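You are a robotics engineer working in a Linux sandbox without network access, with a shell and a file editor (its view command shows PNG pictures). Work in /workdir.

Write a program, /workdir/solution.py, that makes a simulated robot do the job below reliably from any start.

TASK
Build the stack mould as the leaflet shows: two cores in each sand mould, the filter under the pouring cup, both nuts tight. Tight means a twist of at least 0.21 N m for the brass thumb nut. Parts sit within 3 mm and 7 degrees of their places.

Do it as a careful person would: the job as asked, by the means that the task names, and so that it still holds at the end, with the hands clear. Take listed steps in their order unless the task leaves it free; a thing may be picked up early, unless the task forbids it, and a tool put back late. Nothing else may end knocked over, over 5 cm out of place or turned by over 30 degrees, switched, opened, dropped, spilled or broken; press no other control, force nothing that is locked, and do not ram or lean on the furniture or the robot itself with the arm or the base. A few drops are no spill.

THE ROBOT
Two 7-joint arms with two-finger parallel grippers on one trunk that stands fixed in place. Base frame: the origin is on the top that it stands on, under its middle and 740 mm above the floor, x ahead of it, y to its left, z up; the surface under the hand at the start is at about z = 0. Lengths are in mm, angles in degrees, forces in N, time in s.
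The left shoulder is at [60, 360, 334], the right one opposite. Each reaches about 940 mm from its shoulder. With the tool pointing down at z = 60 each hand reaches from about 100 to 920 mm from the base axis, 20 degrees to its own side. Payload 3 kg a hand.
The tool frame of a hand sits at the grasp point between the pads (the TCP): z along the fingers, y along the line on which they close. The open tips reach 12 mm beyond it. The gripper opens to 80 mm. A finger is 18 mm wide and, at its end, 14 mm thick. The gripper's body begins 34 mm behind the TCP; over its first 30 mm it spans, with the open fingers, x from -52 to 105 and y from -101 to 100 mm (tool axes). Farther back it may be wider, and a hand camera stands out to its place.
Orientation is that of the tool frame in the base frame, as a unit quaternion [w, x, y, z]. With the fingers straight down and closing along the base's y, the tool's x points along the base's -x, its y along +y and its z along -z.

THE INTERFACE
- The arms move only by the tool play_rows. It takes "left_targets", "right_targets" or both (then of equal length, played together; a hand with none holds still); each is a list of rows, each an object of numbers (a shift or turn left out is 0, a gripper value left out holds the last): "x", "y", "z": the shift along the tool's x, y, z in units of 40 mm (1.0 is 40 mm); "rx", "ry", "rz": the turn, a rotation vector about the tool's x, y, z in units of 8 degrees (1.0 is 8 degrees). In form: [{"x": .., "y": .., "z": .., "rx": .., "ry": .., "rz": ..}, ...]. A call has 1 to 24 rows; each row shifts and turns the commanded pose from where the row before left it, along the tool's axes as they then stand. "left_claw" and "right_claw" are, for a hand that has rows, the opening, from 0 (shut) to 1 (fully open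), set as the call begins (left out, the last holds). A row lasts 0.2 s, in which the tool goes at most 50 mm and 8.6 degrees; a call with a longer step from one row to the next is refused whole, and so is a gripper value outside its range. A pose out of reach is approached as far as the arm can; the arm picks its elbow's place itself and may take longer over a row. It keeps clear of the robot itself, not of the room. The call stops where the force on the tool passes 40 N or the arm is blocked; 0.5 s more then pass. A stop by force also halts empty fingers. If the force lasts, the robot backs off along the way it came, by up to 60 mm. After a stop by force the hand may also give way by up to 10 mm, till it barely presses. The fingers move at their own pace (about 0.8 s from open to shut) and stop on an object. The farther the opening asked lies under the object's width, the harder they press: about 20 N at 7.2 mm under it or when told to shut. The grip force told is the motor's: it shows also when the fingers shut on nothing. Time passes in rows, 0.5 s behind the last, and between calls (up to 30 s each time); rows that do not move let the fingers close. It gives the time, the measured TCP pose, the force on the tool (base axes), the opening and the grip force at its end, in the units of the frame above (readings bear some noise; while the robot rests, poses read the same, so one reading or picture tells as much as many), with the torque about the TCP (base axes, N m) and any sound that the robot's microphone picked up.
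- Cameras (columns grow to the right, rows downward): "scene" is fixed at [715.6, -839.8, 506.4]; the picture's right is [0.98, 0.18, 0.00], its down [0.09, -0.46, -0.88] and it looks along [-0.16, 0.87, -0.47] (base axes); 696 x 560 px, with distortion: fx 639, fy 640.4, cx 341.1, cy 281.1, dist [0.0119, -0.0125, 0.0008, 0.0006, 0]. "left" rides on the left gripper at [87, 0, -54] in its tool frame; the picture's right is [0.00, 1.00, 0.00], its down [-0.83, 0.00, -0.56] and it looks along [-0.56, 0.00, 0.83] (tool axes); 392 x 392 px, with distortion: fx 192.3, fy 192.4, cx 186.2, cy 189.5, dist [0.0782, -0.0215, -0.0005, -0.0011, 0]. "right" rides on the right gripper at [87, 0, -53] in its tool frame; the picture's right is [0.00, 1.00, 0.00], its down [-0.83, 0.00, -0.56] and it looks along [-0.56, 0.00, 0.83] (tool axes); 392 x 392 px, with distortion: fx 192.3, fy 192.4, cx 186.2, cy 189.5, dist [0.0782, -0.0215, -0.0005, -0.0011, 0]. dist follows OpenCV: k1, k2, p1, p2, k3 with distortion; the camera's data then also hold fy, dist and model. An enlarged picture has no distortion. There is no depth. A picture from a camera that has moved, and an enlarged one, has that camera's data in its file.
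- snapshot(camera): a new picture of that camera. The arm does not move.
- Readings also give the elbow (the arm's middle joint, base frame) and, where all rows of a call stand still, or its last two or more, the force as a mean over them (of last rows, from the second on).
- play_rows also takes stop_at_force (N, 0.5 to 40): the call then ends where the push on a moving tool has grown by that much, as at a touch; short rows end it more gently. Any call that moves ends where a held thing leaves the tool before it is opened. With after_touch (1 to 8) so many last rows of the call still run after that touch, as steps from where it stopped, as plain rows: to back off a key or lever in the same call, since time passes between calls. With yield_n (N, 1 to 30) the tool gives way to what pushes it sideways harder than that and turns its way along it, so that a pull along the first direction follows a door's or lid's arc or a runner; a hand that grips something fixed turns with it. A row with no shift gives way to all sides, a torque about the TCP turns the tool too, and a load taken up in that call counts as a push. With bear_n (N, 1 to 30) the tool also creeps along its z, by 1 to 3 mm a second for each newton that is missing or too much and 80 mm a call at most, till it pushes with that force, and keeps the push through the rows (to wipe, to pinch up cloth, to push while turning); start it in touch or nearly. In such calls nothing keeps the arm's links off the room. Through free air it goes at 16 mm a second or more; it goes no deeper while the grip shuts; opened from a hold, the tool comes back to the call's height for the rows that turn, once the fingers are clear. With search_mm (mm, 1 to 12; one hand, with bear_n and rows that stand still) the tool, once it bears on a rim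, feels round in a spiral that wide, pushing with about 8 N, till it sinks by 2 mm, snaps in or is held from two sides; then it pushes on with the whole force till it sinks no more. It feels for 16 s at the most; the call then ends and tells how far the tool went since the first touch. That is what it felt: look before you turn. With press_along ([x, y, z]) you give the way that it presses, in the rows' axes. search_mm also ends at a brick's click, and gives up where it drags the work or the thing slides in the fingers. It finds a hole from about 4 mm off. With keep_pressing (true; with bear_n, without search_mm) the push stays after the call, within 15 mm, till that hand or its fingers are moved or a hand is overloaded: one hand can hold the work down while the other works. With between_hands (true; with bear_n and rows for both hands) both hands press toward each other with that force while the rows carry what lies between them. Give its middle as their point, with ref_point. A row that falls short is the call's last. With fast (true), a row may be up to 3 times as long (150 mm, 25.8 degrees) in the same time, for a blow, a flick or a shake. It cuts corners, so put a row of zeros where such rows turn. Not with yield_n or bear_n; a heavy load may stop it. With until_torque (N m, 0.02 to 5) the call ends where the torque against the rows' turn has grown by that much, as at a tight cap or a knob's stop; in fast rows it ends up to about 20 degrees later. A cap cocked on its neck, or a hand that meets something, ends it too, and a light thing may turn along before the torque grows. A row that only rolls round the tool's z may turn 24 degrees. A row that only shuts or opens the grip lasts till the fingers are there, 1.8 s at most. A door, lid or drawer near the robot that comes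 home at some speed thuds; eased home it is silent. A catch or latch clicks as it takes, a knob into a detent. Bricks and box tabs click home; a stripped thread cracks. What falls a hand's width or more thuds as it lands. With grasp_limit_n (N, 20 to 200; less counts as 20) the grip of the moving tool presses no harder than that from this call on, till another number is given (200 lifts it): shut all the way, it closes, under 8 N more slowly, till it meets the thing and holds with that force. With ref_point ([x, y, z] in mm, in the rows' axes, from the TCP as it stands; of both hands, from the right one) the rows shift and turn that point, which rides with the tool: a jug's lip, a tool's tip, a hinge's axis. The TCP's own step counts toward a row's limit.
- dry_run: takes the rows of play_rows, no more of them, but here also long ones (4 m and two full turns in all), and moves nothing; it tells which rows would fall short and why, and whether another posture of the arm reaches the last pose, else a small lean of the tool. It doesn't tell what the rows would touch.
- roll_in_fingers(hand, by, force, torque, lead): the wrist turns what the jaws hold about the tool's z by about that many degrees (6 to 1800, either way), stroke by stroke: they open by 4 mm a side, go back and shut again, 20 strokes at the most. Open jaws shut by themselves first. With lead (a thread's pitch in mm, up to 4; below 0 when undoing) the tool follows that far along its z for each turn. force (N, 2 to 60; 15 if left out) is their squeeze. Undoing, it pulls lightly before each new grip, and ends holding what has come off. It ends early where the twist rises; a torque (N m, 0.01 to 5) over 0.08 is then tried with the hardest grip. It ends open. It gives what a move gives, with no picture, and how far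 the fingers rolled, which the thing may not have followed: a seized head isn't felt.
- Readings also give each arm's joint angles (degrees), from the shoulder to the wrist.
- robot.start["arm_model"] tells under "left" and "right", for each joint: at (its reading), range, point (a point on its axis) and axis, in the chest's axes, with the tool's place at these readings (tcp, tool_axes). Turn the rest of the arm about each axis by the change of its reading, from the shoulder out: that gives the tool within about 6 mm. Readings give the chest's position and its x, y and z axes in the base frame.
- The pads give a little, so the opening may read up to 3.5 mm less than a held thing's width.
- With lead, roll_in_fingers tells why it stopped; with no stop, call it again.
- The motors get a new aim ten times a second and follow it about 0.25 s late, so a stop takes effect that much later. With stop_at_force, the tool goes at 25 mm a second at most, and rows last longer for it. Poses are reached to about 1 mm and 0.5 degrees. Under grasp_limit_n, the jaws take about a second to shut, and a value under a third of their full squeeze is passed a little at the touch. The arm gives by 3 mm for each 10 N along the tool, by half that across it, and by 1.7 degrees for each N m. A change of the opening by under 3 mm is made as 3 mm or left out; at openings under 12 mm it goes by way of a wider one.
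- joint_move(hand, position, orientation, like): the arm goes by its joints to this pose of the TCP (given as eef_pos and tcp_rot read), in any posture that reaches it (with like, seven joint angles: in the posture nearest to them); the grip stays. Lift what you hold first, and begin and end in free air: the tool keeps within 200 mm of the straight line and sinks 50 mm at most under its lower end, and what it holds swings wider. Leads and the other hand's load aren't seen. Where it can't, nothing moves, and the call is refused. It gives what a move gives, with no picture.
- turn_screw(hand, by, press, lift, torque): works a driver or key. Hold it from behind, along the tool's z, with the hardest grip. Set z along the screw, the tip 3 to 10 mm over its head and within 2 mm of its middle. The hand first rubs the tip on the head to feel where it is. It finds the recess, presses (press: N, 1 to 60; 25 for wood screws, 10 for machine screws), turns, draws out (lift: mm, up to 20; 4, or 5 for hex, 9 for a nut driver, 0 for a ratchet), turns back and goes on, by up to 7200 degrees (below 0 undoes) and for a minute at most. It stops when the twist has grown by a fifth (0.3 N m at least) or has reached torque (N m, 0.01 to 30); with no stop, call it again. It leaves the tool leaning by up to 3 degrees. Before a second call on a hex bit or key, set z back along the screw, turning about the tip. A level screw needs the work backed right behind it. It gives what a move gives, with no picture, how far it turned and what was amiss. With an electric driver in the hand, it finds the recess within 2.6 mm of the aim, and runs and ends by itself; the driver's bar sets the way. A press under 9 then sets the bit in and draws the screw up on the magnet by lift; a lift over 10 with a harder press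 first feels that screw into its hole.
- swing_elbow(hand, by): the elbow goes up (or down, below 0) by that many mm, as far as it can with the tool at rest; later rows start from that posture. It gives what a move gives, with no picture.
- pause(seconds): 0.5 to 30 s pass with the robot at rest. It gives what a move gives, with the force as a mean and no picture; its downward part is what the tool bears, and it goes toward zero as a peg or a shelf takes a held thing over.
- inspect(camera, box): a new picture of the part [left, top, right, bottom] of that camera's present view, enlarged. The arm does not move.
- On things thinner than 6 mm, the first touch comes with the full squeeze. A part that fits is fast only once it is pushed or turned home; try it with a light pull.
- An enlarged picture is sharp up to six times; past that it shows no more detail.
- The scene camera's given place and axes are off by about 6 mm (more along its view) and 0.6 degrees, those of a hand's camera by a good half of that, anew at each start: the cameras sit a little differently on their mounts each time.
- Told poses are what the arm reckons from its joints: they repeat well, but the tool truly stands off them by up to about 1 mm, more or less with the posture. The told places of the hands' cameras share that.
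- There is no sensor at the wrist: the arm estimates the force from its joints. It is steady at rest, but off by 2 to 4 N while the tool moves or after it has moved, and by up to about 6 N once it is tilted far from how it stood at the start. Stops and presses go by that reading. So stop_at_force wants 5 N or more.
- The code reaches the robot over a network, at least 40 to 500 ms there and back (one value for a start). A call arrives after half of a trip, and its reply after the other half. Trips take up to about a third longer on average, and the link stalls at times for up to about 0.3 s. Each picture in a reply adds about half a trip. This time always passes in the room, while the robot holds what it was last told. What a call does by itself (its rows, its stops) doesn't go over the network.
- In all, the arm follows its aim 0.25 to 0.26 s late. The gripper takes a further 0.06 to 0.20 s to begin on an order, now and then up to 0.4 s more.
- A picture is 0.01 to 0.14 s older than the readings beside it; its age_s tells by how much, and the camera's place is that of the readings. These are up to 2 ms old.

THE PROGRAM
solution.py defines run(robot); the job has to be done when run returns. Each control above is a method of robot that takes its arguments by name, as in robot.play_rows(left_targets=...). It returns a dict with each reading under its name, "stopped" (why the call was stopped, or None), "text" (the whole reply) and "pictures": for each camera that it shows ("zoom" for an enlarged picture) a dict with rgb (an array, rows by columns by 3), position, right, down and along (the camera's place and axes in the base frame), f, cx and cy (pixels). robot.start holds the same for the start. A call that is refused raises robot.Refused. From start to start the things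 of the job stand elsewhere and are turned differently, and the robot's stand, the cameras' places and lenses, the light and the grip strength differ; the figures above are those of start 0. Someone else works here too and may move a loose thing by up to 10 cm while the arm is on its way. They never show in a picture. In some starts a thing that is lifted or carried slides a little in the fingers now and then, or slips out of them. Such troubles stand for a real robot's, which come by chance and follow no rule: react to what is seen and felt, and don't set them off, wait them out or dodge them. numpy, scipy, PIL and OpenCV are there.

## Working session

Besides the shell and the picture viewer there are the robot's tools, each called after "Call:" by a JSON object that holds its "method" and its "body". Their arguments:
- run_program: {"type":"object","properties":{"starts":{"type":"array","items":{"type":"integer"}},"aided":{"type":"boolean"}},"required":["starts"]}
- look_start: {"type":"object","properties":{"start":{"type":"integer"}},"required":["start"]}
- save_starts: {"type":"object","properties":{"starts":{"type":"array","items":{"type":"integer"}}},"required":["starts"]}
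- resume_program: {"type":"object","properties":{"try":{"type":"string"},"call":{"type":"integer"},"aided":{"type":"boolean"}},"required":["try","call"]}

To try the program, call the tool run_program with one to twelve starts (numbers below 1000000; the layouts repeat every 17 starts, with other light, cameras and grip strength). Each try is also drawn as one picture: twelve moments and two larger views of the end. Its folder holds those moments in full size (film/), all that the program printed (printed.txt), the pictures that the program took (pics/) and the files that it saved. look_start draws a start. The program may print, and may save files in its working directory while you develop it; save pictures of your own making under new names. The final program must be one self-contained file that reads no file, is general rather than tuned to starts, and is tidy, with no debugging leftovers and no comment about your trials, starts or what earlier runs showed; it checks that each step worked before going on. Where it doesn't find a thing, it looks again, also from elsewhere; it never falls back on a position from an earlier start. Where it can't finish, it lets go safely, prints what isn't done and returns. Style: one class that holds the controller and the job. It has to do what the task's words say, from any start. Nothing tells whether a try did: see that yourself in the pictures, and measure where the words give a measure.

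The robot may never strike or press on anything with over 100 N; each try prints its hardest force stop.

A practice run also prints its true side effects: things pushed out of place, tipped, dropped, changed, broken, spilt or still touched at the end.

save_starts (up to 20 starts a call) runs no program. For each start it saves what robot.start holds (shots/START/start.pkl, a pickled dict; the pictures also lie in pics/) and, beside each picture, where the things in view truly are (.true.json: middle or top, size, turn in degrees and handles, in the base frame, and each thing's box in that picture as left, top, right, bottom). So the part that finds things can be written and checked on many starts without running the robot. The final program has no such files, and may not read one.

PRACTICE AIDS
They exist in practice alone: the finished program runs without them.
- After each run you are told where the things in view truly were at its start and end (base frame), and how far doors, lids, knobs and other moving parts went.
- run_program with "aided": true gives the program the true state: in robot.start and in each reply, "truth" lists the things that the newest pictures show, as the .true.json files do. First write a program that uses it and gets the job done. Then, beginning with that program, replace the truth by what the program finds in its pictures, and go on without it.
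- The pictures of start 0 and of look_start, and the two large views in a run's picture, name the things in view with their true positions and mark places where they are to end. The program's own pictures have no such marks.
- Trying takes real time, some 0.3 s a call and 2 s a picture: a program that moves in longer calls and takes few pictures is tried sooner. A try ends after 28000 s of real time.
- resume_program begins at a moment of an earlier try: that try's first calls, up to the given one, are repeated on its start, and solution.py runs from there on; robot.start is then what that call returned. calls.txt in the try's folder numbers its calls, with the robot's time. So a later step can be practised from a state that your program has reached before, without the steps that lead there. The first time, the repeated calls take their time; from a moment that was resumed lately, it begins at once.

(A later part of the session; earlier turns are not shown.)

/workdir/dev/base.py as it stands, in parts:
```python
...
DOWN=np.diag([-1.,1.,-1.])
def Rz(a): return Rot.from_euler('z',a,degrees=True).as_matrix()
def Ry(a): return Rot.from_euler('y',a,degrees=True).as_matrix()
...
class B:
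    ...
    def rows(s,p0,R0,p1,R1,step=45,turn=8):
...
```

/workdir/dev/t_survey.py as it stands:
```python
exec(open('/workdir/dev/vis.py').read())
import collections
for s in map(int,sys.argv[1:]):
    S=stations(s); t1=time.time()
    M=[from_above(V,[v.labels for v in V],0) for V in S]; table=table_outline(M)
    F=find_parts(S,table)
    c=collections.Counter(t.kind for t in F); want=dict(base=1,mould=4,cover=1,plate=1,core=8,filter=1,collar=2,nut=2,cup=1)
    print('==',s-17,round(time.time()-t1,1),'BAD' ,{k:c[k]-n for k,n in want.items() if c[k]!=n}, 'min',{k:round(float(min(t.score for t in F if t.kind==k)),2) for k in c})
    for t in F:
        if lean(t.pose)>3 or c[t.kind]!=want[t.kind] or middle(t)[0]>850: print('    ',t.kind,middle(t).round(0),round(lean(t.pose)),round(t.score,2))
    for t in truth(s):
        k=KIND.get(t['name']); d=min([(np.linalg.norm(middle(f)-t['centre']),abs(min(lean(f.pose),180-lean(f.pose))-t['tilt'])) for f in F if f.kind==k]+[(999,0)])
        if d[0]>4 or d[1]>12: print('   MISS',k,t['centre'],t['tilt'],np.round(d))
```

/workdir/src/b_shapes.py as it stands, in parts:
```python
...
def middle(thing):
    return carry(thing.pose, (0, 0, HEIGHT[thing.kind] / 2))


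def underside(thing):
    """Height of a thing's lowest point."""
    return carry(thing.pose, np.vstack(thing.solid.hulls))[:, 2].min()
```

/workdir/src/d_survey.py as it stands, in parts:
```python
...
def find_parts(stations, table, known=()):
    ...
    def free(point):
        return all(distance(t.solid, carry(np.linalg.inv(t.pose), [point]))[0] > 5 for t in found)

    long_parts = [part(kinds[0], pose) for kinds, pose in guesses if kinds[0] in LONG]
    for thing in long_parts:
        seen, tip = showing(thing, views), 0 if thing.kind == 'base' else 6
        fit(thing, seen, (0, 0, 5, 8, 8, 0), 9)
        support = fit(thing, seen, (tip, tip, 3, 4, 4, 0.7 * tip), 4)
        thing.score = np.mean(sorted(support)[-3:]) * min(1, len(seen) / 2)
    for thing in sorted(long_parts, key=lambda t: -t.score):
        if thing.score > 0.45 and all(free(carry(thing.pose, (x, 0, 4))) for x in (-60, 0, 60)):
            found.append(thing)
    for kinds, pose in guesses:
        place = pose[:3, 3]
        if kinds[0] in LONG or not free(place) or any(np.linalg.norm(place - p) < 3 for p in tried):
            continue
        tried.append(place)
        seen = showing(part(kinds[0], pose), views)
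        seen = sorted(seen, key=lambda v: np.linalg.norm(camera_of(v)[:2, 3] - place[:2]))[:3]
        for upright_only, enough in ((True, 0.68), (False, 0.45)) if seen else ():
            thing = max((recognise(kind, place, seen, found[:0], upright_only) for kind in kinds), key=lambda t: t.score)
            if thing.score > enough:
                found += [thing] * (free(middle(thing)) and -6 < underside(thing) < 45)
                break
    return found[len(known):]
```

```bash
cd /workdir; python - <<'E'
s=open('/workdir/src/d_survey.py').read()
s=s.replace("""                found += [thing] * (free(middle(thing)) and -6 < underside(thing) < 45)
""","""                if free(middle(thing)) and -6 < underside(thing) < 45:
                    found.append(thing)
""").replace("np.mean(sorted(support)[-3:]) * min(1, len(seen) / 2)","sum(sorted(support)[-2:]) / 2")
open('/workdir/src/d_survey.py','w').write(s)
E
cat > dev/par.sh <<'E'
export OMP_NUM_THREADS=1
(python $1 17 18 19 20 21 22 23 24 25 > /tmp/a.txt 2>&1 & python $1 26 27 28 29 30 31 32 33 > /tmp/b.txt 2>&1; wait); cat /tmp/a.txt /tmp/b.txt
E
sh dev/par.sh dev/t_survey.py
```

```text
== 0 20.5 BAD {'collar': 1} min {'mould': 0.82, 'cover': 0.84, 'plate': 0.81, 'base': 0.56, 'nut': 0.62, 'core': 0.56, 'filter': 0.67, 'cup': 0.76, 'collar': 0.56}
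     mould [ 465. -151.   24.] 5 0.82
     filter [602. 178.  18.] 39 0.67
     core [ 702. -166.   13.] 89 0.56
     nut [634. 378.  18.] 7 0.63
     collar [582. 406.  16.] 0 0.78
     collar [586. 463.  11.] 40 0.75
     collar [457. 709.  17.] 82 0.56
   MISS core [638.0, -383.0, 12.0] 0 [5. 0.]
   MISS core [677.0, -260.0, 22.0] 0 [5. 0.]
   MISS core [703.0, -166.0, 8.0] 90 [5. 1.]
== 1 41.7 BAD {'mould': -1, 'core': 3, 'filter': 1, 'collar': 5} min {'cover': 0.79, 'plate': 0.78, 'mould': 0.75, 'base': 0.52, 'core': 0.5, 'cup': 0.69, 'nut': 0.64, 'filter': 0.47, 'collar': 0.45}
     mould [309. -14.  25.] 0 0.77
     mould [ 265. -110.   24.] 3 0.75
     mould [599. 225.  26.] 0 0.75
     core [ 211. -279.   13.] 93 0.66
     core [ 267. -318.   17.] 0 0.54
     core [ 284. -220.   18.] 0 0.71
     core [ 322. -272.   27.] 0 0.58
     core [ 395. -298.   14.] 15 0.5
     core [ 429. -163.   25.] 0 0.6
     core [ 449. -221.   26.] 0 0.6
     nut [833. 161.  21.] 5 0.68
     nut [863. 232.  22.] 0 0.64
     core [ 497. -210.   12.] 79 0.53
     filter [585.  53.  11.] 0 0.74
     collar [782. 229.  20.] 0 0.65
     collar [824. 271.  20.] 0 0.69
     collar [369. 756.  18.] 58 0.48
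     collar [181. 263.  17.] 83 0.65
     core [182. 382.  18.] 67 0.55
     filter [219. 270.  19.] 100 0.47
     core [257. 472.  16.] 68 0.6
     collar [275. 336.  16.] 87 0.56
     core [332. 561.  18.] 66 0.54
     collar [334. 408.  17.] 78 0.55
     collar [339. 727.  17.] 59 0.45
   MISS core [210.0, -278.0, 8.0] 90 [5. 3.]
   MISS core [322.0, -272.0, 22.0] 0 [5. 0.]
   MISS core [284.0, -219.0, 22.0] 0 [4. 0.]
   MISS core [267.0, -318.0, 12.0] 0 [5. 0.]
   MISS core [392.0, -299.0, 12.0] 0 [ 4. 15.]
== 2 22.2 BAD {'collar': 1} min {'mould': 0.7, 'cover': 0.73, 'plate': 0.68, 'base': 0.51, 'core': 0.53, 'filter': 0.7, 'cup': 0.56, 'nut': 0.54, 'collar': 0.48}
     mould [ 429. -333.   23.] 6 0.78
     core [691. -58.  10.] 89 0.59
     core [ 696. -243.   17.] 41 0.61
     core [ 700. -115.   10.] 89 0.53
     nut [587. 411.  23.] 24 0.54
     collar [597. 521.  11.] 32 0.48
     collar [676. 487.  18.] 17 0.63
     collar [459. 730.  16.] 84 0.48
   MISS core [647.0, -220.0, 22.0] 0 [5. 0.]
   MISS core [698.0, -243.0, 8.0] 90 [10. 49.]
== 3 20.1 BAD {} min {'mould': 0.77, 'plate': 0.85, 'cover': 0.82, 'base': 0.62, 'core': 0.62, 'filter': 0.71, 'cup': 0.71, 'nut': 0.56, 'collar': 0.78}
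     nut [616. 430.  20.] 13 0.56
     nut [630. 364.  20.] 5 0.57
   MISS core [627.0, -320.0, 22.0] 0 [5. 0.]
   MISS core [626.0, -242.0, 22.0] 0 [5. 0.]
   MISS core [636.0, -282.0, 22.0] 0 [5. 0.]
   MISS core [671.0, -269.0, 22.0] 0 [5. 0.]
== 4 34.1 BAD {'collar': 2} min {'plate': 0.88, 'cover': 0.82, 'mould': 0.68, 'base': 0.52, 'core': 0.56, 'filter': 0.69, 'collar': 0.51, 'cup': 0.62, 'nut': 0.63}
     mould [ 434. -293.   24.] 3 0.68
     core [ 581. -155.   24.] 9 0.64
     collar [67. 74. 17.] 70 0.51
     core [ 693. -206.   17.] 72 0.59
     nut [638. 512.  14.] 38 0.63
     nut [670. 400.  19.] 4 0.68
     collar [301. -58.  16.] 90 0.51
     collar [601. 392.  17.] 0 0.79
     collar [625. 433.  17.] 0 0.81
   MISS core [641.0, -253.0, 22.0] 0 [5. 0.]
   MISS core [640.0, -203.0, 22.0] 0 [5. 0.]
   MISS core [694.0, -206.0, 8.0] 90 [10. 18.]
== 5 24.9 BAD {'collar': 2} min {'mould': 0.67, 'plate': 0.79, 'cover': 0.7, 'base': 0.65, 'core': 0.56, 'filter': 0.68, 'collar': 0.53, 'cup': 0.68, 'nut': 0.51}
     core [ 411. -308.    9.] 87 0.56
     filter [598. 127.  10.] 3 0.68
     collar [  67. -592.   17.] 51 0.54
     nut [857. 224.  21.] 0 0.53
     collar [814. 337.  10.] 0 0.53
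     collar [811. 274.  19.] 0 0.67
     collar [394. 326.  16.] 90 0.59
   MISS core [330.0, -254.0, 22.0] 0 [5. 0.]
   MISS core [204.0, -281.0, 12.0] 0 [5. 0.]
   MISS core [265.0, -322.0, 12.0] 0 [5. 0.]
== 6 28.9 BAD {} min {'mould': 0.8, 'cover': 0.85, 'plate': 0.84, 'base': 0.63, 'cup': 0.67, 'filter': 0.74, 'core': 0.66, 'nut': 0.65, 'collar': 0.81}
     core [662. -87.   9.] 91 0.66
     nut [648. 366.  19.] 4 0.65
     nut [669. 425.  18.] 3 0.71
   MISS core [636.0, -401.0, 12.0] 0 [5. 0.]
   MISS core [675.0, -269.0, 22.0] 0 [5. 0.]
   MISS core [663.0, -362.0, 22.0] 0 [6. 0.]
== 7 24.4 BAD {'collar': 1} min {'mould': 0.74, 'plate': 0.74, 'cover': 0.74, 'base': 0.59, 'core': 0.56, 'filter': 0.69, 'cup': 0.57, 'nut': 0.56, 'collar': 0.53}
     mould [ 465. -279.   24.] 5 0.78
     core [ 604. -223.   24.] 8 0.69
     core [ 609. -169.   24.] 12 0.68
     collar [585. 491.  17.] 0 0.68
     collar [592. 415.  17.] 0 0.75
     collar [458. 728.  15.] 96 0.53
== 8 18.1 BAD {} min {'mould': 0.77, 'cover': 0.79, 'plate': 0.77, 'base': 0.48, 'filter': 0.64, 'core': 0.49, 'cup': 0.7, 'nut': 0.61, 'collar': 0.78}
     mould [ 472. -354.   22.] 5 0.78
     filter [580. 186.  13.] 18 0.64
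     core [622. -80.  24.] 7 0.67
     core [ 637. -129.   25.] 7 0.63
     core [ 708. -279.   19.] 35 0.49
     nut [644. 403.  18.] 12 0.63
     nut [647. 510.  11.] 41 0.61
   MISS core [637.0, -345.0, 12.0] 0 [5. 0.]
   MISS core [618.0, -265.0, 22.0] 0 [5. 0.]
   MISS core [633.0, -194.0, 22.0] 0 [5. 0.]
   MISS core [647.0, -160.0, 22.0] 0 [4. 0.]
   MISS core [714.0, -280.0, 8.0] 90 [12. 55.]
   MISS filter [580.0, 185.0, 9.0] 0 [ 4. 18.]
== 9 26.3 BAD {'collar': 2} min {'mould': 0.78, 'cover': 0.8, 'plate': 0.76, 'base': 0.7, 'collar': 0.52, 'core': 0.61, 'cup': 0.62, 'nut': 0.5, 'filter': 0.7}
     mould [ 265. -109.   23.] 3 0.79
     collar [  66. -594.   18.] 51 0.52
     core [ 174. -254.   13.] 88 0.69
     core [ 397. -314.   10.] 91 0.63
     collar [783. 228.  18.] 0 0.63
     nut [893. 214.  12.] 0 0.67
     collar [387. 301.  16.] 91 0.55
     collar [789. 363.  16.] 19 0.68
   MISS core [252.0, -328.0, 12.0] 0 [5. 0.]
   MISS core [269.0, -275.0, 22.0] 0 [5. 0.]
   MISS core [174.0, -254.0, 8.0] 90 [5. 2.]
   MISS core [364.0, -209.0, 22.0] 0 [5. 0.]
   MISS core [309.0, -330.0, 22.0] 0 [6. 0.]
   MISS core [439.0, -228.0, 22.0] 0 [5. 0.]
   MISS core [486.0, -162.0, 22.0] 0 [4. 0.]
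== 10 20.3 BAD {} min {'mould': 0.75, 'cover': 0.81, 'plate': 0.77, 'base': 0.46, 'filter': 0.68, 'core': 0.49, 'cup': 0.57, 'nut': 0.61, 'collar': 0.72}
     mould [ 467. -334.   24.] 6 0.8
     core [ 708. -255.   19.] 39 0.49
     nut [648. 414.  20.] 3 0.61
   MISS core [646.0, -350.0, 12.0] 0 [5. 0.]
   MISS core [649.0, -317.0, 22.0] 0 [6. 0.]
   MISS core [648.0, -278.0, 22.0] 0 [5. 0.]
   MISS core [651.0, -245.0, 22.0] 0 [5. 0.]
   MISS core [714.0, -255.0, 8.0] 90 [12. 51.]
== 11 21.3 BAD {} min {'mould': 0.79, 'cover': 0.8, 'plate': 0.78, 'base': 0.7, 'core': 0.6, 'filter': 0.74, 'nut': 0.61, 'collar': 0.62, 'cup': 0.74}
     mould [ 465. -139.   23.] 3 0.79
     mould [ 436. -279.   24.] 6 0.79
     core [ 639. -274.   19.] 4 0.66
     core [628.  23.   8.] 89 0.73
     core [ 649. -221.   19.] 26 0.67
   MISS core [648.0, -221.0, 22.0] 0 [ 3. 26.]
   MISS core [690.0, -222.0, 12.0] 0 [6. 0.]
== 12 23.0 BAD {'collar': 2} min {'mould': 0.75, 'cover': 0.74, 'plate': 0.69, 'base': 0.5, 'core': 0.57, 'filter': 0.67, 'collar': 0.46, 'cup': 0.66, 'nut': 0.53}
     mould [ 465. -279.   25.] 5 0.78
     core [ 525. -334.   18.] 12 0.61
     filter [590. 140.   9.] 4 0.67
     core [ 595. -160.   23.] 9 0.68
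     core [633. -69.  28.] 7 0.57
     collar [607. 294.  14.] 0 0.7
     nut [610. 367.  18.] 9 0.53
     collar [460. 753.  16.] 84 0.5
     collar [609. 504.  20.] 24 0.65
     collar [459. 727.  17.] 83 0.46
   MISS core [635.0, -340.0, 12.0] 0 [5. 0.]
   MISS core [643.0, -283.0, 22.0] 0 [5. 0.]
   MISS core [525.0, -337.0, 12.0] 0 [ 6. 12.]
   MISS core [673.0, -341.0, 12.0] 0 [5. 0.]
   MISS core [635.0, -72.0, 22.0] 0 [7. 7.]
   MISS core [688.0, -249.0, 12.0] 0 [5. 0.]
== 13 20.5 BAD {} min {'mould': 0.73, 'plate': 0.77, 'cover': 0.71, 'base': 0.57, 'core': 0.55, 'cup': 0.51, 'nut': 0.58, 'filter': 0.75, 'collar': 0.71}
     mould [ 256. -174.   21.] 5 0.75
     core [238. -58.  19.] 20 0.67
     core [546. -45.  14.] 18 0.6
     core [ 567. -134.   10.] 90 0.55
     nut [804. 229.  21.] 5 0.58
     collar [856. 277.  19.] 0 0.71
     nut [941. 275.  14.] 5 0.61
     collar [904. 318.  10.] 0 0.72
   MISS core [239.0, -62.0, 22.0] 0 [ 5. 20.]
   MISS core [547.0, -47.0, 12.0] 0 [ 3. 18.]
== 14 22.8 BAD {} min {'mould': 0.74, 'plate': 0.82, 'cover': 0.74, 'base': 0.61, 'core': 0.55, 'cup': 0.72, 'nut': 0.56, 'filter': 0.66, 'collar': 0.58}
     core [ 151. -217.   17.] 38 0.63
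     core [ 203. -254.   18.] 13 0.58
     core [ 329. -211.   26.] 4 0.63
     nut [717. 176.  17.] 7 0.56
     nut [862. 257.  21.] 0 0.63
     collar [816. 279.  23.] 48 0.58
   MISS core [205.0, -253.0, 12.0] 0 [ 7. 13.]
   MISS core [329.0, -210.0, 22.0] 0 [4. 4.]
   MISS core [149.0, -216.0, 8.0] 90 [10. 52.]
   MISS core [281.0, -257.0, 22.0] 0 [5. 0.]
== 15 26.7 BAD {'filter': 4, 'collar': 1} min {'mould': 0.7, 'cover': 0.71, 'plate': 0.7, 'base': 0.6, 'core': 0.45, 'filter': 0.45, 'cup': 0.65, 'nut': 0.53, 'collar': 0.49}
     mould [ 403. -328.   24.] 10 0.89
     filter [593. 182.   9.] 2 0.67
     core [ 607. -170.   24.] 7 0.66
     filter [140. -54.  22.] 71 0.52
     filter [142.  37.  22.] 71 0.48
     filter [144. 132.  22.] 63 0.58
     filter [ 200. -122.   22.] 74 0.45
     core [705. -80.  10.] 87 0.45
     nut [614. 485.  18.] 3 0.58
     collar [458. 780.  16.] 96 0.49
     collar [473. 512.  12.] 43 0.55
     collar [585. 372.  18.] 0 0.71
   MISS core [677.0, -278.0, 22.0] 0 [6. 0.]
== 16 20.7 BAD {} min {'mould': 0.7, 'cover': 0.82, 'plate': 0.76, 'base': 0.6, 'filter': 0.75, 'core': 0.51, 'cup': 0.68, 'nut': 0.6, 'collar': 0.68}
     core [ 584. -344.    9.] 74 0.51
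     core [ 626. -364.    8.] 93 0.65
     nut [566. 451.  18.] 5 0.6
   MISS core [639.0, -201.0, 22.0] 0 [5. 0.]
   MISS core [584.0, -343.0, 8.0] 90 [ 2. 16.]
```

```bash
cd /workdir; grep 'stack base' /tmp/lay.txt | python -c "
import sys,re,numpy as np
for i,l in enumerate(sys.stdin):
    v=list(map(float,re.findall(r'-?\d+\.\d',l))); y=float(re.search(r'yaw (\S+)',l)[1]); print(i,v[:2],y,'R',round(np.hypot(v[0]-60,v[1]+360)),'L',round(np.hypot(v[0]-60,v[1]-360)))"
cat > dev/e10.py <<'E'
def run(robot):
    b=B(robot); b.quiet=True; h='left'
    def dry(p,yaw,tilt):
        p0,R0=b.cmd[h]; n=8; rows=[]
        y0=0
        for k in range(1,n+1):
            p1=b.cmd[h][0]+(np.array(p)-b.cmd[h][0])*k/n; R1=Rz(yaw*k/n)@Ry(tilt*k/n)@DOWN
            rows.append(dict(zip(['x','y','z','rx','ry','rz'],map(float,np.r_[R0.T@(p1-p0)/40,np.degrees(Rot.from_matrix(R0.T@R1).as_rotvec())/8]))))
            p0,R0=p1,R1
        return robot.dry_run(left_targets=rows)['text']
    S=np.array([60,360,334.])
    for yaw,tilt in ((0,0),(-90,0),(-180,0),(-180,20),(-180,35),(-180,46),(0,-20),(0,20),(-90,30),(90,30)):
        lo,hi=600,1000
        for it in range(7):
            m=(lo+hi)/2; t=dry([60+m,360,28],yaw,tilt)
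            if t=='every row is in reach': lo=m
            else: hi=m; bad=t
        z=(Rz(yaw)@Ry(tilt)@DOWN)[:,2]; A=np.array([60+lo,360,28])-207*z; e=S-A; e-=z*(e@z); e/=np.linalg.norm(e)
        print(yaw,tilt,lo,'W',round(np.linalg.norm(A+88*e-S),1))
    print(bad)
    for yaw in (-215,-200,110,125): print(yaw,dry([600,360,28],yaw,0)[:300])
    print(dry([300,360,28],0,0),dry([200,260,28],0,0))
E
cat dev/base.py dev/e10.py > solution.py
```

```text
0 [474.0, 46.0] -101.0 R 580 L 520
1 [414.0, 74.0] 126.0 R 560 L 455
2 [447.0, 91.0] 108.0 R 594 L 471
3 [451.0, 49.0] 162.0 R 566 L 500
4 [537.0, 88.0] -150.0 R 654 L 549
5 [486.0, 46.0] 142.0 R 588 L 529
6 [502.0, 25.0] 93.0 R 586 L 555
7 [453.0, 66.0] -12.0 R 580 L 491
8 [430.0, 53.0] 174.0 R 554 L 481
9 [463.0, 124.0] 157.0 R 630 L 467
10 [436.0, 94.0] -89.0 R 589 L 461
11 [499.0, 205.0] 176.0 R 716 L 466
12 [405.0, 122.0] -2.0 R 593 L 419
13 [528.0, 126.0] -31.0 R 675 L 523
14 [506.0, 23.0] -71.0 R 588 L 559
15 [534.0, 48.0] -168.0 R 625 L 567
16 [525.0, 57.0] -178.0 R 625 L 555
```

Call:
{"method": "run_program", "body": {"starts": [30], "aided": true}}

```text
start 30: the program ran to its end; ended at 8 s after 76 calls; force stops 0; side effects: none; picture: runs/016_start30/film.png
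truly, at the start (base frame, mm): mould stack base middle [528.0, 126.0, 97.0], turned -31.0 degrees; sand mould middle [257.0, -174.0, 23.0], turned 75.0 degrees; white core middle [352.0, -231.0, 22.0], turned 56.0 degrees; white core middle [358.0, -269.0, 12.0], turned 164.0 degrees; sand mould middle [336.0, -39.0, 24.0], turned 135.0 degrees; white core middle [239.0, -62.0, 22.0], turned -146.0 degrees; white core middle [387.0, -243.0, 22.0], turned -149.0 degrees; sand mould middle [398.0, 23.0, 24.0], turned 135.0 degrees; white core middle [472.0, -113.0, 22.0], turned -175.0 degrees; white core middle [486.0, -146.0, 22.0], turned 45.0 degrees; sand mould middle [673.0, 284.0, 24.0], turned 132.0 degrees; white core middle [567.0, -134.0, 8.0], turned -135.0 degrees; white core middle [547.0, -47.0, 12.0], turned -106.0 degrees; brown cover mould middle [738.0, 342.0, 22.0], turned 132.0 degrees; foam filter middle [751.0, 179.0, 19.0], turned 42.0 degrees; blue clamp plate middle [804.0, 401.0, 24.0], turned 132.0 degrees
truly, at the end (base frame, mm): mould stack base middle [528.0, 126.0, 97.0], turned -31.0 degrees; sand mould middle [257.0, -174.0, 23.0], turned 75.0 degrees; white core middle [352.0, -231.0, 22.0], turned 56.0 degrees; white core middle [358.0, -269.0, 12.0], turned 164.0 degrees; sand mould middle [336.0, -39.0, 24.0], turned 135.0 degrees; white core middle [239.0, -62.0, 22.0], turned -146.0 degrees; white core middle [387.0, -243.0, 22.0], turned -149.0 degrees; sand mould middle [398.0, 23.0, 24.0], turned 135.0 degrees; white core middle [472.0, -113.0, 22.0], turned -175.0 degrees; white core middle [486.0, -146.0, 22.0], turned 45.0 degrees; sand mould middle [673.0, 284.0, 24.0], turned 132.0 degrees; white core middle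 [567.0, -134.0, 8.0], turned -135.0 degrees; white core middle [547.0, -47.0, 12.0], turned -106.0 degrees; brown cover mould middle [738.0, 342.0, 22.0], turned 132.0 degrees; foam filter middle [751.0, 179.0, 19.0], turned 42.0 degrees; blue clamp plate middle [804.0, 401.0, 24.0], turned 132.0 degrees
0 0 803.125 W 721.9
-90 0 803.125 W 721.9
-180 0 803.125 W 721.9
-180 20 859.375 W 719.9
-180 35 887.5 W 721.3
-180 46 893.75 W 719.9
0 -20 859.375 W 719.9
0 20 728.125 W 720.8
-90 30 790.625 W 719.6
90 30 790.625 W 719.6
left hand would fall short: row 8 (row 8: the arm is stretched; short by 6.0 mm and 1.0 degrees; no clear posture reaches the last pose from here; it does with the tool turned by [0.0, -26.0, 15.0] degrees about the base axes)
-215 every row is in reach
-200 every row is in reach
110 every row is in reach
125 every row is in reach
every row is in reach left hand would fall short: row 6, 7, 8 (row 6: joint 4 at its end (1 is at the shoulder); short by 10.0 mm and 0.0 degrees; no clear posture reaches the last pose from here; it does with the tool turned by [11.0, 11.0, 0.0] degrees about the base axes)
```

```bash
cd /workdir; ls; ls src dev runs | head -100; wc -l src/*
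```

```text
dev
lay.py
m1.png
m2.png
pics
runs
shots
solution.py
src
start0
dev:
base.py
e1.py
e10.py
e2.py
e3.py
e4.py
e5.py
e6.py
e7.py
e8.py
e9.py
mont.py
par.sh
showlog.py
t_survey.py
util.py
vis.py

runs:
002_start2
003_start7
004_start0
005_start7
006_start2
007_start2
008_start7
009_start7
010_start7
011_start7
012_start17
012_start18
012_start19
012_start20
012_start21
012_start22
012_start23
012_start24
012_start25
013_start26
013_start27
013_start28
013_start29
013_start30
013_start31
013_start32
013_start33
014_start7
015_start21
016_start30

src:
a_head.py
b_shapes.py
c_vision.py
d_survey.py
   15 src/a_head.py
  172 src/b_shapes.py
   82 src/c_vision.py
  209 src/d_survey.py
  478 total
```

```bash
cd /workdir; cat src/a_head.py src/b_shapes.py src/c_vision.py
```

```text
"""Builds the stack mould as the leaflet shows.

The hand cameras find the parts by colour and measure them by fitting their shapes to the edges in the
pictures. Each part is measured before it is gripped, in the fingers, and in its place. Grips are chosen by
the room they leave the hand; a part that lies badly is first stood up on a free spot. Lengths are in mm,
angles in degrees, and poses are 4 x 4 matrices in the base frame.
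"""
from itertools import product
from types import SimpleNamespace as Record

import cv2
import numpy as np
from scipy import ndimage
from scipy.spatial.transform import Rotation


# ---------------------------------------------------------------------------------------------- shapes

def shape(boxes=(), cones=(), bores=()):
    """A solid of boxes (x0, x1, y0, y1, z0, z1) and upright cones (x, z0, z1, r0, r1), less bores (as cones)."""
    a = np.linspace(0, 2 * np.pi, 20, endpoint=False)
    hulls = [np.array(list(product(b[:2], b[2:4], b[4:]))) for b in boxes]
    hulls += [np.vstack([np.c_[x + r * np.cos(a), r * np.sin(a), z + 0 * a] for z, r in ((z0, r0), (z1, r1))])
              for x, z0, z1, r0, r1 in cones]
    return Record(boxes=np.reshape(boxes, (-1, 6)), cones=np.reshape(cones, (-1, 5)), bores=np.reshape(bores, (-1, 5)),
                  hulls=hulls, extent=np.linalg.norm(np.ptp(np.vstack(hulls), axis=0)[1:]) / 2)


def lathe(profile, places=(0,)):
    """The cones of a round body with this profile of (z, radius) points, one body at each x of places."""
    return [(x, z0, z1, r0, r1) for x in places for (z0, r0), (z1, r1) in zip(profile, profile[1:]) if z1 > z0]


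def slab(height, bores):
    """One of the long parts that go over the rods."""
    return shape([(-90, 90, -28, 28, 0, height)], bores=bores + lathe([(-1, 4.9), (height + 1, 4.9)], RODS))


RODS, SEATS = (-75, 75), (-37, 37)
ROD_TOP, BASE_TOP, BOARD_TOP, SEAT_DEPTH, RECESS_DEPTH = 194, 17, 10, 14, 6
SHAPES = {
    'base': shape([(-110, 110, -55, 55, 0, BASE_TOP)], lathe([(BASE_TOP, 4), (192.8, 4), (ROD_TOP, 2.9)], RODS)),
    'mould': slab(28, lathe([(-1, 6), (29, 6)]) + lathe([(14, 8.35), (20, 8.35), (20, 18), (29, 18)], SEATS)),
    'cover': slab(24, lathe([(-1, 6), (18, 6), (18, 15.5), (25, 15.5)])),
    'plate': slab(8, lathe([(-1, 22.4), (9, 22.4)])),
    'core': shape(cones=lathe([(0, 6.5), (1.5, 8), (22.5, 8), (24, 6.5)])),
    'filter': shape(cones=lathe([(0, 14), (1, 15), (17, 15), (18, 14)])),
    'collar': shape(cones=lathe([(0, 11), (12, 11)]), bores=lathe([(-1, 5.9), (1, 4.7), (11, 4.7), (13, 5.9)])),
    'nut': shape(cones=lathe([(0, 8.5), (4.8, 8.5), (4.8, 14.7), (14.6, 14.3)]),
                 bores=lathe([(-1, 4.4), (16, 4.4)])),
    'cup': shape(cones=lathe([(0, 21), (22, 21), (42, 28), (52, 28)]),
                 bores=lathe([(-1, 16.5), (22, 16.5), (42, 23.5), (53, 23.5)])),
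}


def hand_shape(opening):
    """The gripper with its camera and wrist, in the tool frame."""
    w = opening / 2
    boxes = [(-21, 21, -102, 102, -65, -34), (-32, 32, -102, 102, -107, -55), (-52, -30, -16, 16, -87, -47),
             (30, 62, -5, 5, -112, -78), (58, 96, -5, 5, -96, -62), (78, 110, -14, 14, -82, -47)]
    for y0, y1, z0, z1, x in ((w, w + 14, -8, 12, 9), (w + 3, w + 21, -20, -8, 10), (w + 6, w + 28, -36, -20, 11)):
        boxes += [(-x, x, y0, y1, z0, z1), (-x, x, -y1, -y0, z0, z1)]
    return shape(boxes, [(0, -270, -107, 48, 46)])


# -------------------------------------------------------------------------------------------- geometry

def frame(place=(0, 0, 0), axes=np.eye(3)):
    pose = np.eye(4)
    pose[:3, :3], pose[:3, 3] = axes, place
    return pose


def turn(vector):
    """Rotation matrix of a rotation vector in radians."""
    return Rotation.from_rotvec(vector).as_matrix()


def spin(yaw):
    return frame(axes=turn([0, 0, np.radians(yaw)]))


def raised(pose, by):
    return frame((0, 0, by)) @ pose


def carry(pose, points):
    return np.asarray(points, float) @ pose[:3, :3].T + pose[:3, 3]


def unit(v):
    return v / (np.linalg.norm(v, axis=-1, keepdims=True) + 1e-12)


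def heading(v):
    return np.degrees(np.arctan2(v[1], v[0]))


def lean(pose):
    """Angle between a pose's z axis and the vertical."""
    return np.degrees(np.arccos(np.clip(pose[2, 2], -1, 1)))


def distance(solid, points):
    """Signed distance of points, given in a solid's own frame, from its surface."""
    def nearest(gaps):
        outside = np.sqrt(sum(np.maximum(g, 0) ** 2 for g in gaps))
        return (outside + np.minimum(np.maximum.reduce(gaps), 0)).min(axis=1, initial=1e6)

    def cones(c):
        radius = c[:, 3] + (c[:, 4] - c[:, 3]) * np.clip((z - c[:, 1]) / (c[:, 2] - c[:, 1]), 0, 1)
        return nearest([np.hypot(x - c[:, 0], y) - radius, np.maximum(c[:, 1] - z, z - c[:, 2])]) if len(c) else 1e6

    x, y, z = points.T[:, :, None]
    b = solid.boxes
    boxes = nearest([np.maximum(b[:, 2 * k] - v, v - b[:, 2 * k + 1]) for k, v in enumerate((x, y, z))]) if len(b) else 1e6
    return np.maximum(np.minimum(boxes, cones(solid.cones)), -cones(solid.bores))


def contours(solid, eye):
    """Points and directions along a solid's edges and along its outline as seen from eye, in its own frame."""
    points, ways = [], []

    def line(a, b):
        a, b = np.array(a, float), np.array(b, float)
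        count = int(np.clip(np.linalg.norm(b - a) / 1.5, 1, 30))
        points.append(a + (b - a) * (np.arange(count)[:, None] + 0.5) / count)
        ways.append(np.tile(unit(b - a), (count, 1)))

    for box in solid.boxes:
        for k, corner in product(range(3), product((0, 1), repeat=3)):
            if not corner[k]:
                line(*[[box[2 * i] if not (corner[i] or (i == k and end)) else box[2 * i + 1] for i in range(3)]
                       for end in (0, 1)])
    for x, z0, z1, r0, r1 in solid.cones:
        reach = np.hypot(eye[0] - x, eye[1]) + 1e-9
        cosine = (r0 + (r1 - r0) * (eye[2] - z0) / (z1 - z0)) / reach
        if abs(cosine) < 1:
            for a in np.arctan2(eye[1], eye[0] - x) + np.arccos(cosine) * np.array([-1, 1]):
                line((x + r0 * np.cos(a), r0 * np.sin(a), z0), (x + r1 * np.cos(a), r1 * np.sin(a), z1))
    top = max([*solid.boxes[:, 5], *solid.cones[:, 2]])
    rings = {(x, z, np.interp(z, (z0, z1), (r0, r1)))
             for x, z0, z1, r0, r1 in [*solid.cones, *solid.bores] for z in (max(z0, 0), min(z1, top))}
    for x, z, r in sorted(rings):
        a = np.linspace(0, 2 * np.pi, int(np.clip(4 * r, 16, 40)), endpoint=False)
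        points.append(np.c_[x + r * np.cos(a), r * np.sin(a), np.full_like(a, z)])
        ways.append(np.c_[-np.sin(a), np.cos(a), 0 * a])
    points, ways = np.vstack(points), np.vstack(ways)
    real = np.abs(distance(solid, points)) < 0.3
    return points[real], ways[real]


def unobstructed(points, eye, things):
    """Which points can be seen from eye past the things, found by stepping along each line of sight."""
    ways, far = unit(eye - points), np.linalg.norm(eye - points, axis=1)
    seen = np.ones(len(points), bool)
    for thing in things:
        inward = np.linalg.inv(thing.pose)
        starts, steps = carry(inward, points), ways @ inward[:3, :3].T
        gone, live = np.full(len(points), 0.8), np.flatnonzero(seen)
        for k in range(24):
            gap = distance(thing.solid, starts[live] + gone[live, None] * steps[live])
            seen[live[gap < -0.12]] = False
            gone[live] += np.maximum(gap, 0.6 + 0.25 * k)
            live = live[(gap >= -0.12) & (gone[live] < far[live] - 30)]
            if not len(live):
                break
    return seen


HEIGHT = {kind: max([*s.boxes[:, 5], *s.cones[:, 2]]) for kind, s in SHAPES.items()}
EDGE_CONTRAST = 6
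LONG, SYMMETRIC = ('base', 'mould', 'cover', 'plate'), ('core', 'collar', 'filter')


def part(kind, pose):
    return Record(kind=kind, solid=SHAPES[kind], pose=pose, score=0)


def middle(thing):
    return carry(thing.pose, (0, 0, HEIGHT[thing.kind] / 2))


def underside(thing):
    """Height of a thing's lowest point."""
    return carry(thing.pose, np.vstack(thing.solid.hulls))[:, 2].min()


# ---------------------------------------------------------------------------------------------- vision

def camera_of(view):
    """Where the camera stood for a view: as told, with the correction found for its mount."""
    return view.tool @ view.correction @ view.mount


def project(view, points):
    local = carry(np.linalg.inv(camera_of(view)), points)
    depth = np.maximum(local[..., 2:], 1)
    return view.f * local[..., :2] / depth + view.centre, depth[..., 0]


def sample(image, pixels):
    return cv2.remap(image, np.float32(pixels), None, cv2.INTER_LINEAR, borderMode=cv2.BORDER_REPLICATE)


def find_edges(thing, view, others, span):
    """Looks for picture edges up to span mm to either side of each visible contour point of a thing."""
    eye = camera_of(view)[:3, 3]
    local, ways = contours(thing.solid, carry(np.linalg.inv(thing.pose), eye))
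    points = carry(thing.pose, local)
    pixels, depth = project(view, points)
    along = project(view, points + 0.5 * ways @ thing.pose[:3, :3].T)[0] - pixels
    keep = np.flatnonzero((np.abs(pixels - view.image.shape[0] / 2) < view.image.shape[0] / 2 - 4).all(axis=1)
                          & (depth > 30) & (np.linalg.norm(along, axis=1) > 0.12 * view.f / depth))
    keep = keep[unobstructed(points[keep], eye, [thing, view.gripper, *view.screens, *others])]
    if len(keep) < 4:
        return None
    pixels, along, scale = pixels[keep], unit(along[keep]), view.f / depth[keep]
    across = along @ [[0, 1], [-1, 0]]
    half = int(np.clip(span * np.median(scale), 3, 45)) + 2
    offsets = np.arange(-half, half + 1)
    line = pixels[:, None] + offsets[:, None] * across[:, None]
    profile = sum(sample(view.image, line + s * along[:, None]) for s in (-1.5, 0, 1.5)) / 3
    slope = np.linalg.norm(profile[:, 2:] - profile[:, :-2], axis=2)
    before, peak, after = slope[:, :-2], slope[:, 1:-1], slope[:, 2:]
    strength = (peak > before) * (peak >= after) * peak ** 3 / (peak ** 3 + EDGE_CONTRAST ** 3)
    where = offsets[2:-2] + 0.5 * (after - before) / np.maximum(2 * peak - before - after, 1e-3).clip(min=np.abs(after - before))
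    return Record(view=view, local=local[keep], pixels=pixels, across=across, scale=scale, where=where, strength=strength)


def fit(thing, views, slack, span, others=(), calibrate=False):
    """Moves a thing so that its contours meet the edges in the views; returns the share that do, per view.

    slack tells how far it may turn (degrees) and shift (mm) about and along the base's axes. With calibrate,
    the correction of the views' camera mount is found along with it.
    """
    slack = np.r_[np.radians(slack[:3]), slack[3:], np.array([0.01] * 3 + [3] * 3) * calibrate] + 1e-6
    moved, support = np.zeros(12), np.zeros(len(views))
    for width in [span / 3 ** k for k in range(3) if span / 3 ** k > 1.5] + [1.3]:
        edges = [find_edges(thing, view, others, 1.5 * width) for view in views]
        for blur in np.geomspace(0.7 * width, 0.2 * width, 5):
            pivot = middle(thing)
            matrix, vector = np.diag(slack ** -2), -moved / slack ** 2
            for k, e in enumerate(edges):
                if e is None:
                    continue
                points, camera = carry(thing.pose, e.local), camera_of(e.view)
                pixels, depth = project(e.view, points)
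                gaps = e.where - ((pixels - e.pixels) * e.across).sum(axis=1, keepdims=True)
                sigma = np.maximum(blur * e.scale, 0.7)
                pull = e.strength * np.exp(-0.5 * (gaps / sigma[:, None]) ** 2)
                total = pull.sum(axis=1)
                support[k] = np.mean(np.minimum(total, 1))
                inward = -((pixels - e.view.centre) * e.across).sum(axis=1)
                push = np.c_[e.view.f * e.across, inward] @ camera[:3, :3].T / depth[:, None]
                tool = e.view.tool
                jacobian = np.c_[np.cross(points - pivot, push), push,
                                 -np.cross(points - tool[:3, 3], push) @ tool[:3, :3], -push @ tool[:3, :3]]
                weight = 0.1 / (sigma ** 2 * (total + 0.15))
                matrix += (jacobian.T * (weight * total)) @ jacobian
                vector += jacobian.T @ (weight * (pull * gaps).sum(axis=1))
            step = np.linalg.solve(matrix, vector)
            moved += step
            thing.pose = frame(pivot + step[3:6], turn(step[:3])) @ frame(-pivot) @ thing.pose
            if calibrate:
                views[0].correction[:] = frame(step[9:], turn(step[6:9])) @ views[0].correction
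    return support
```

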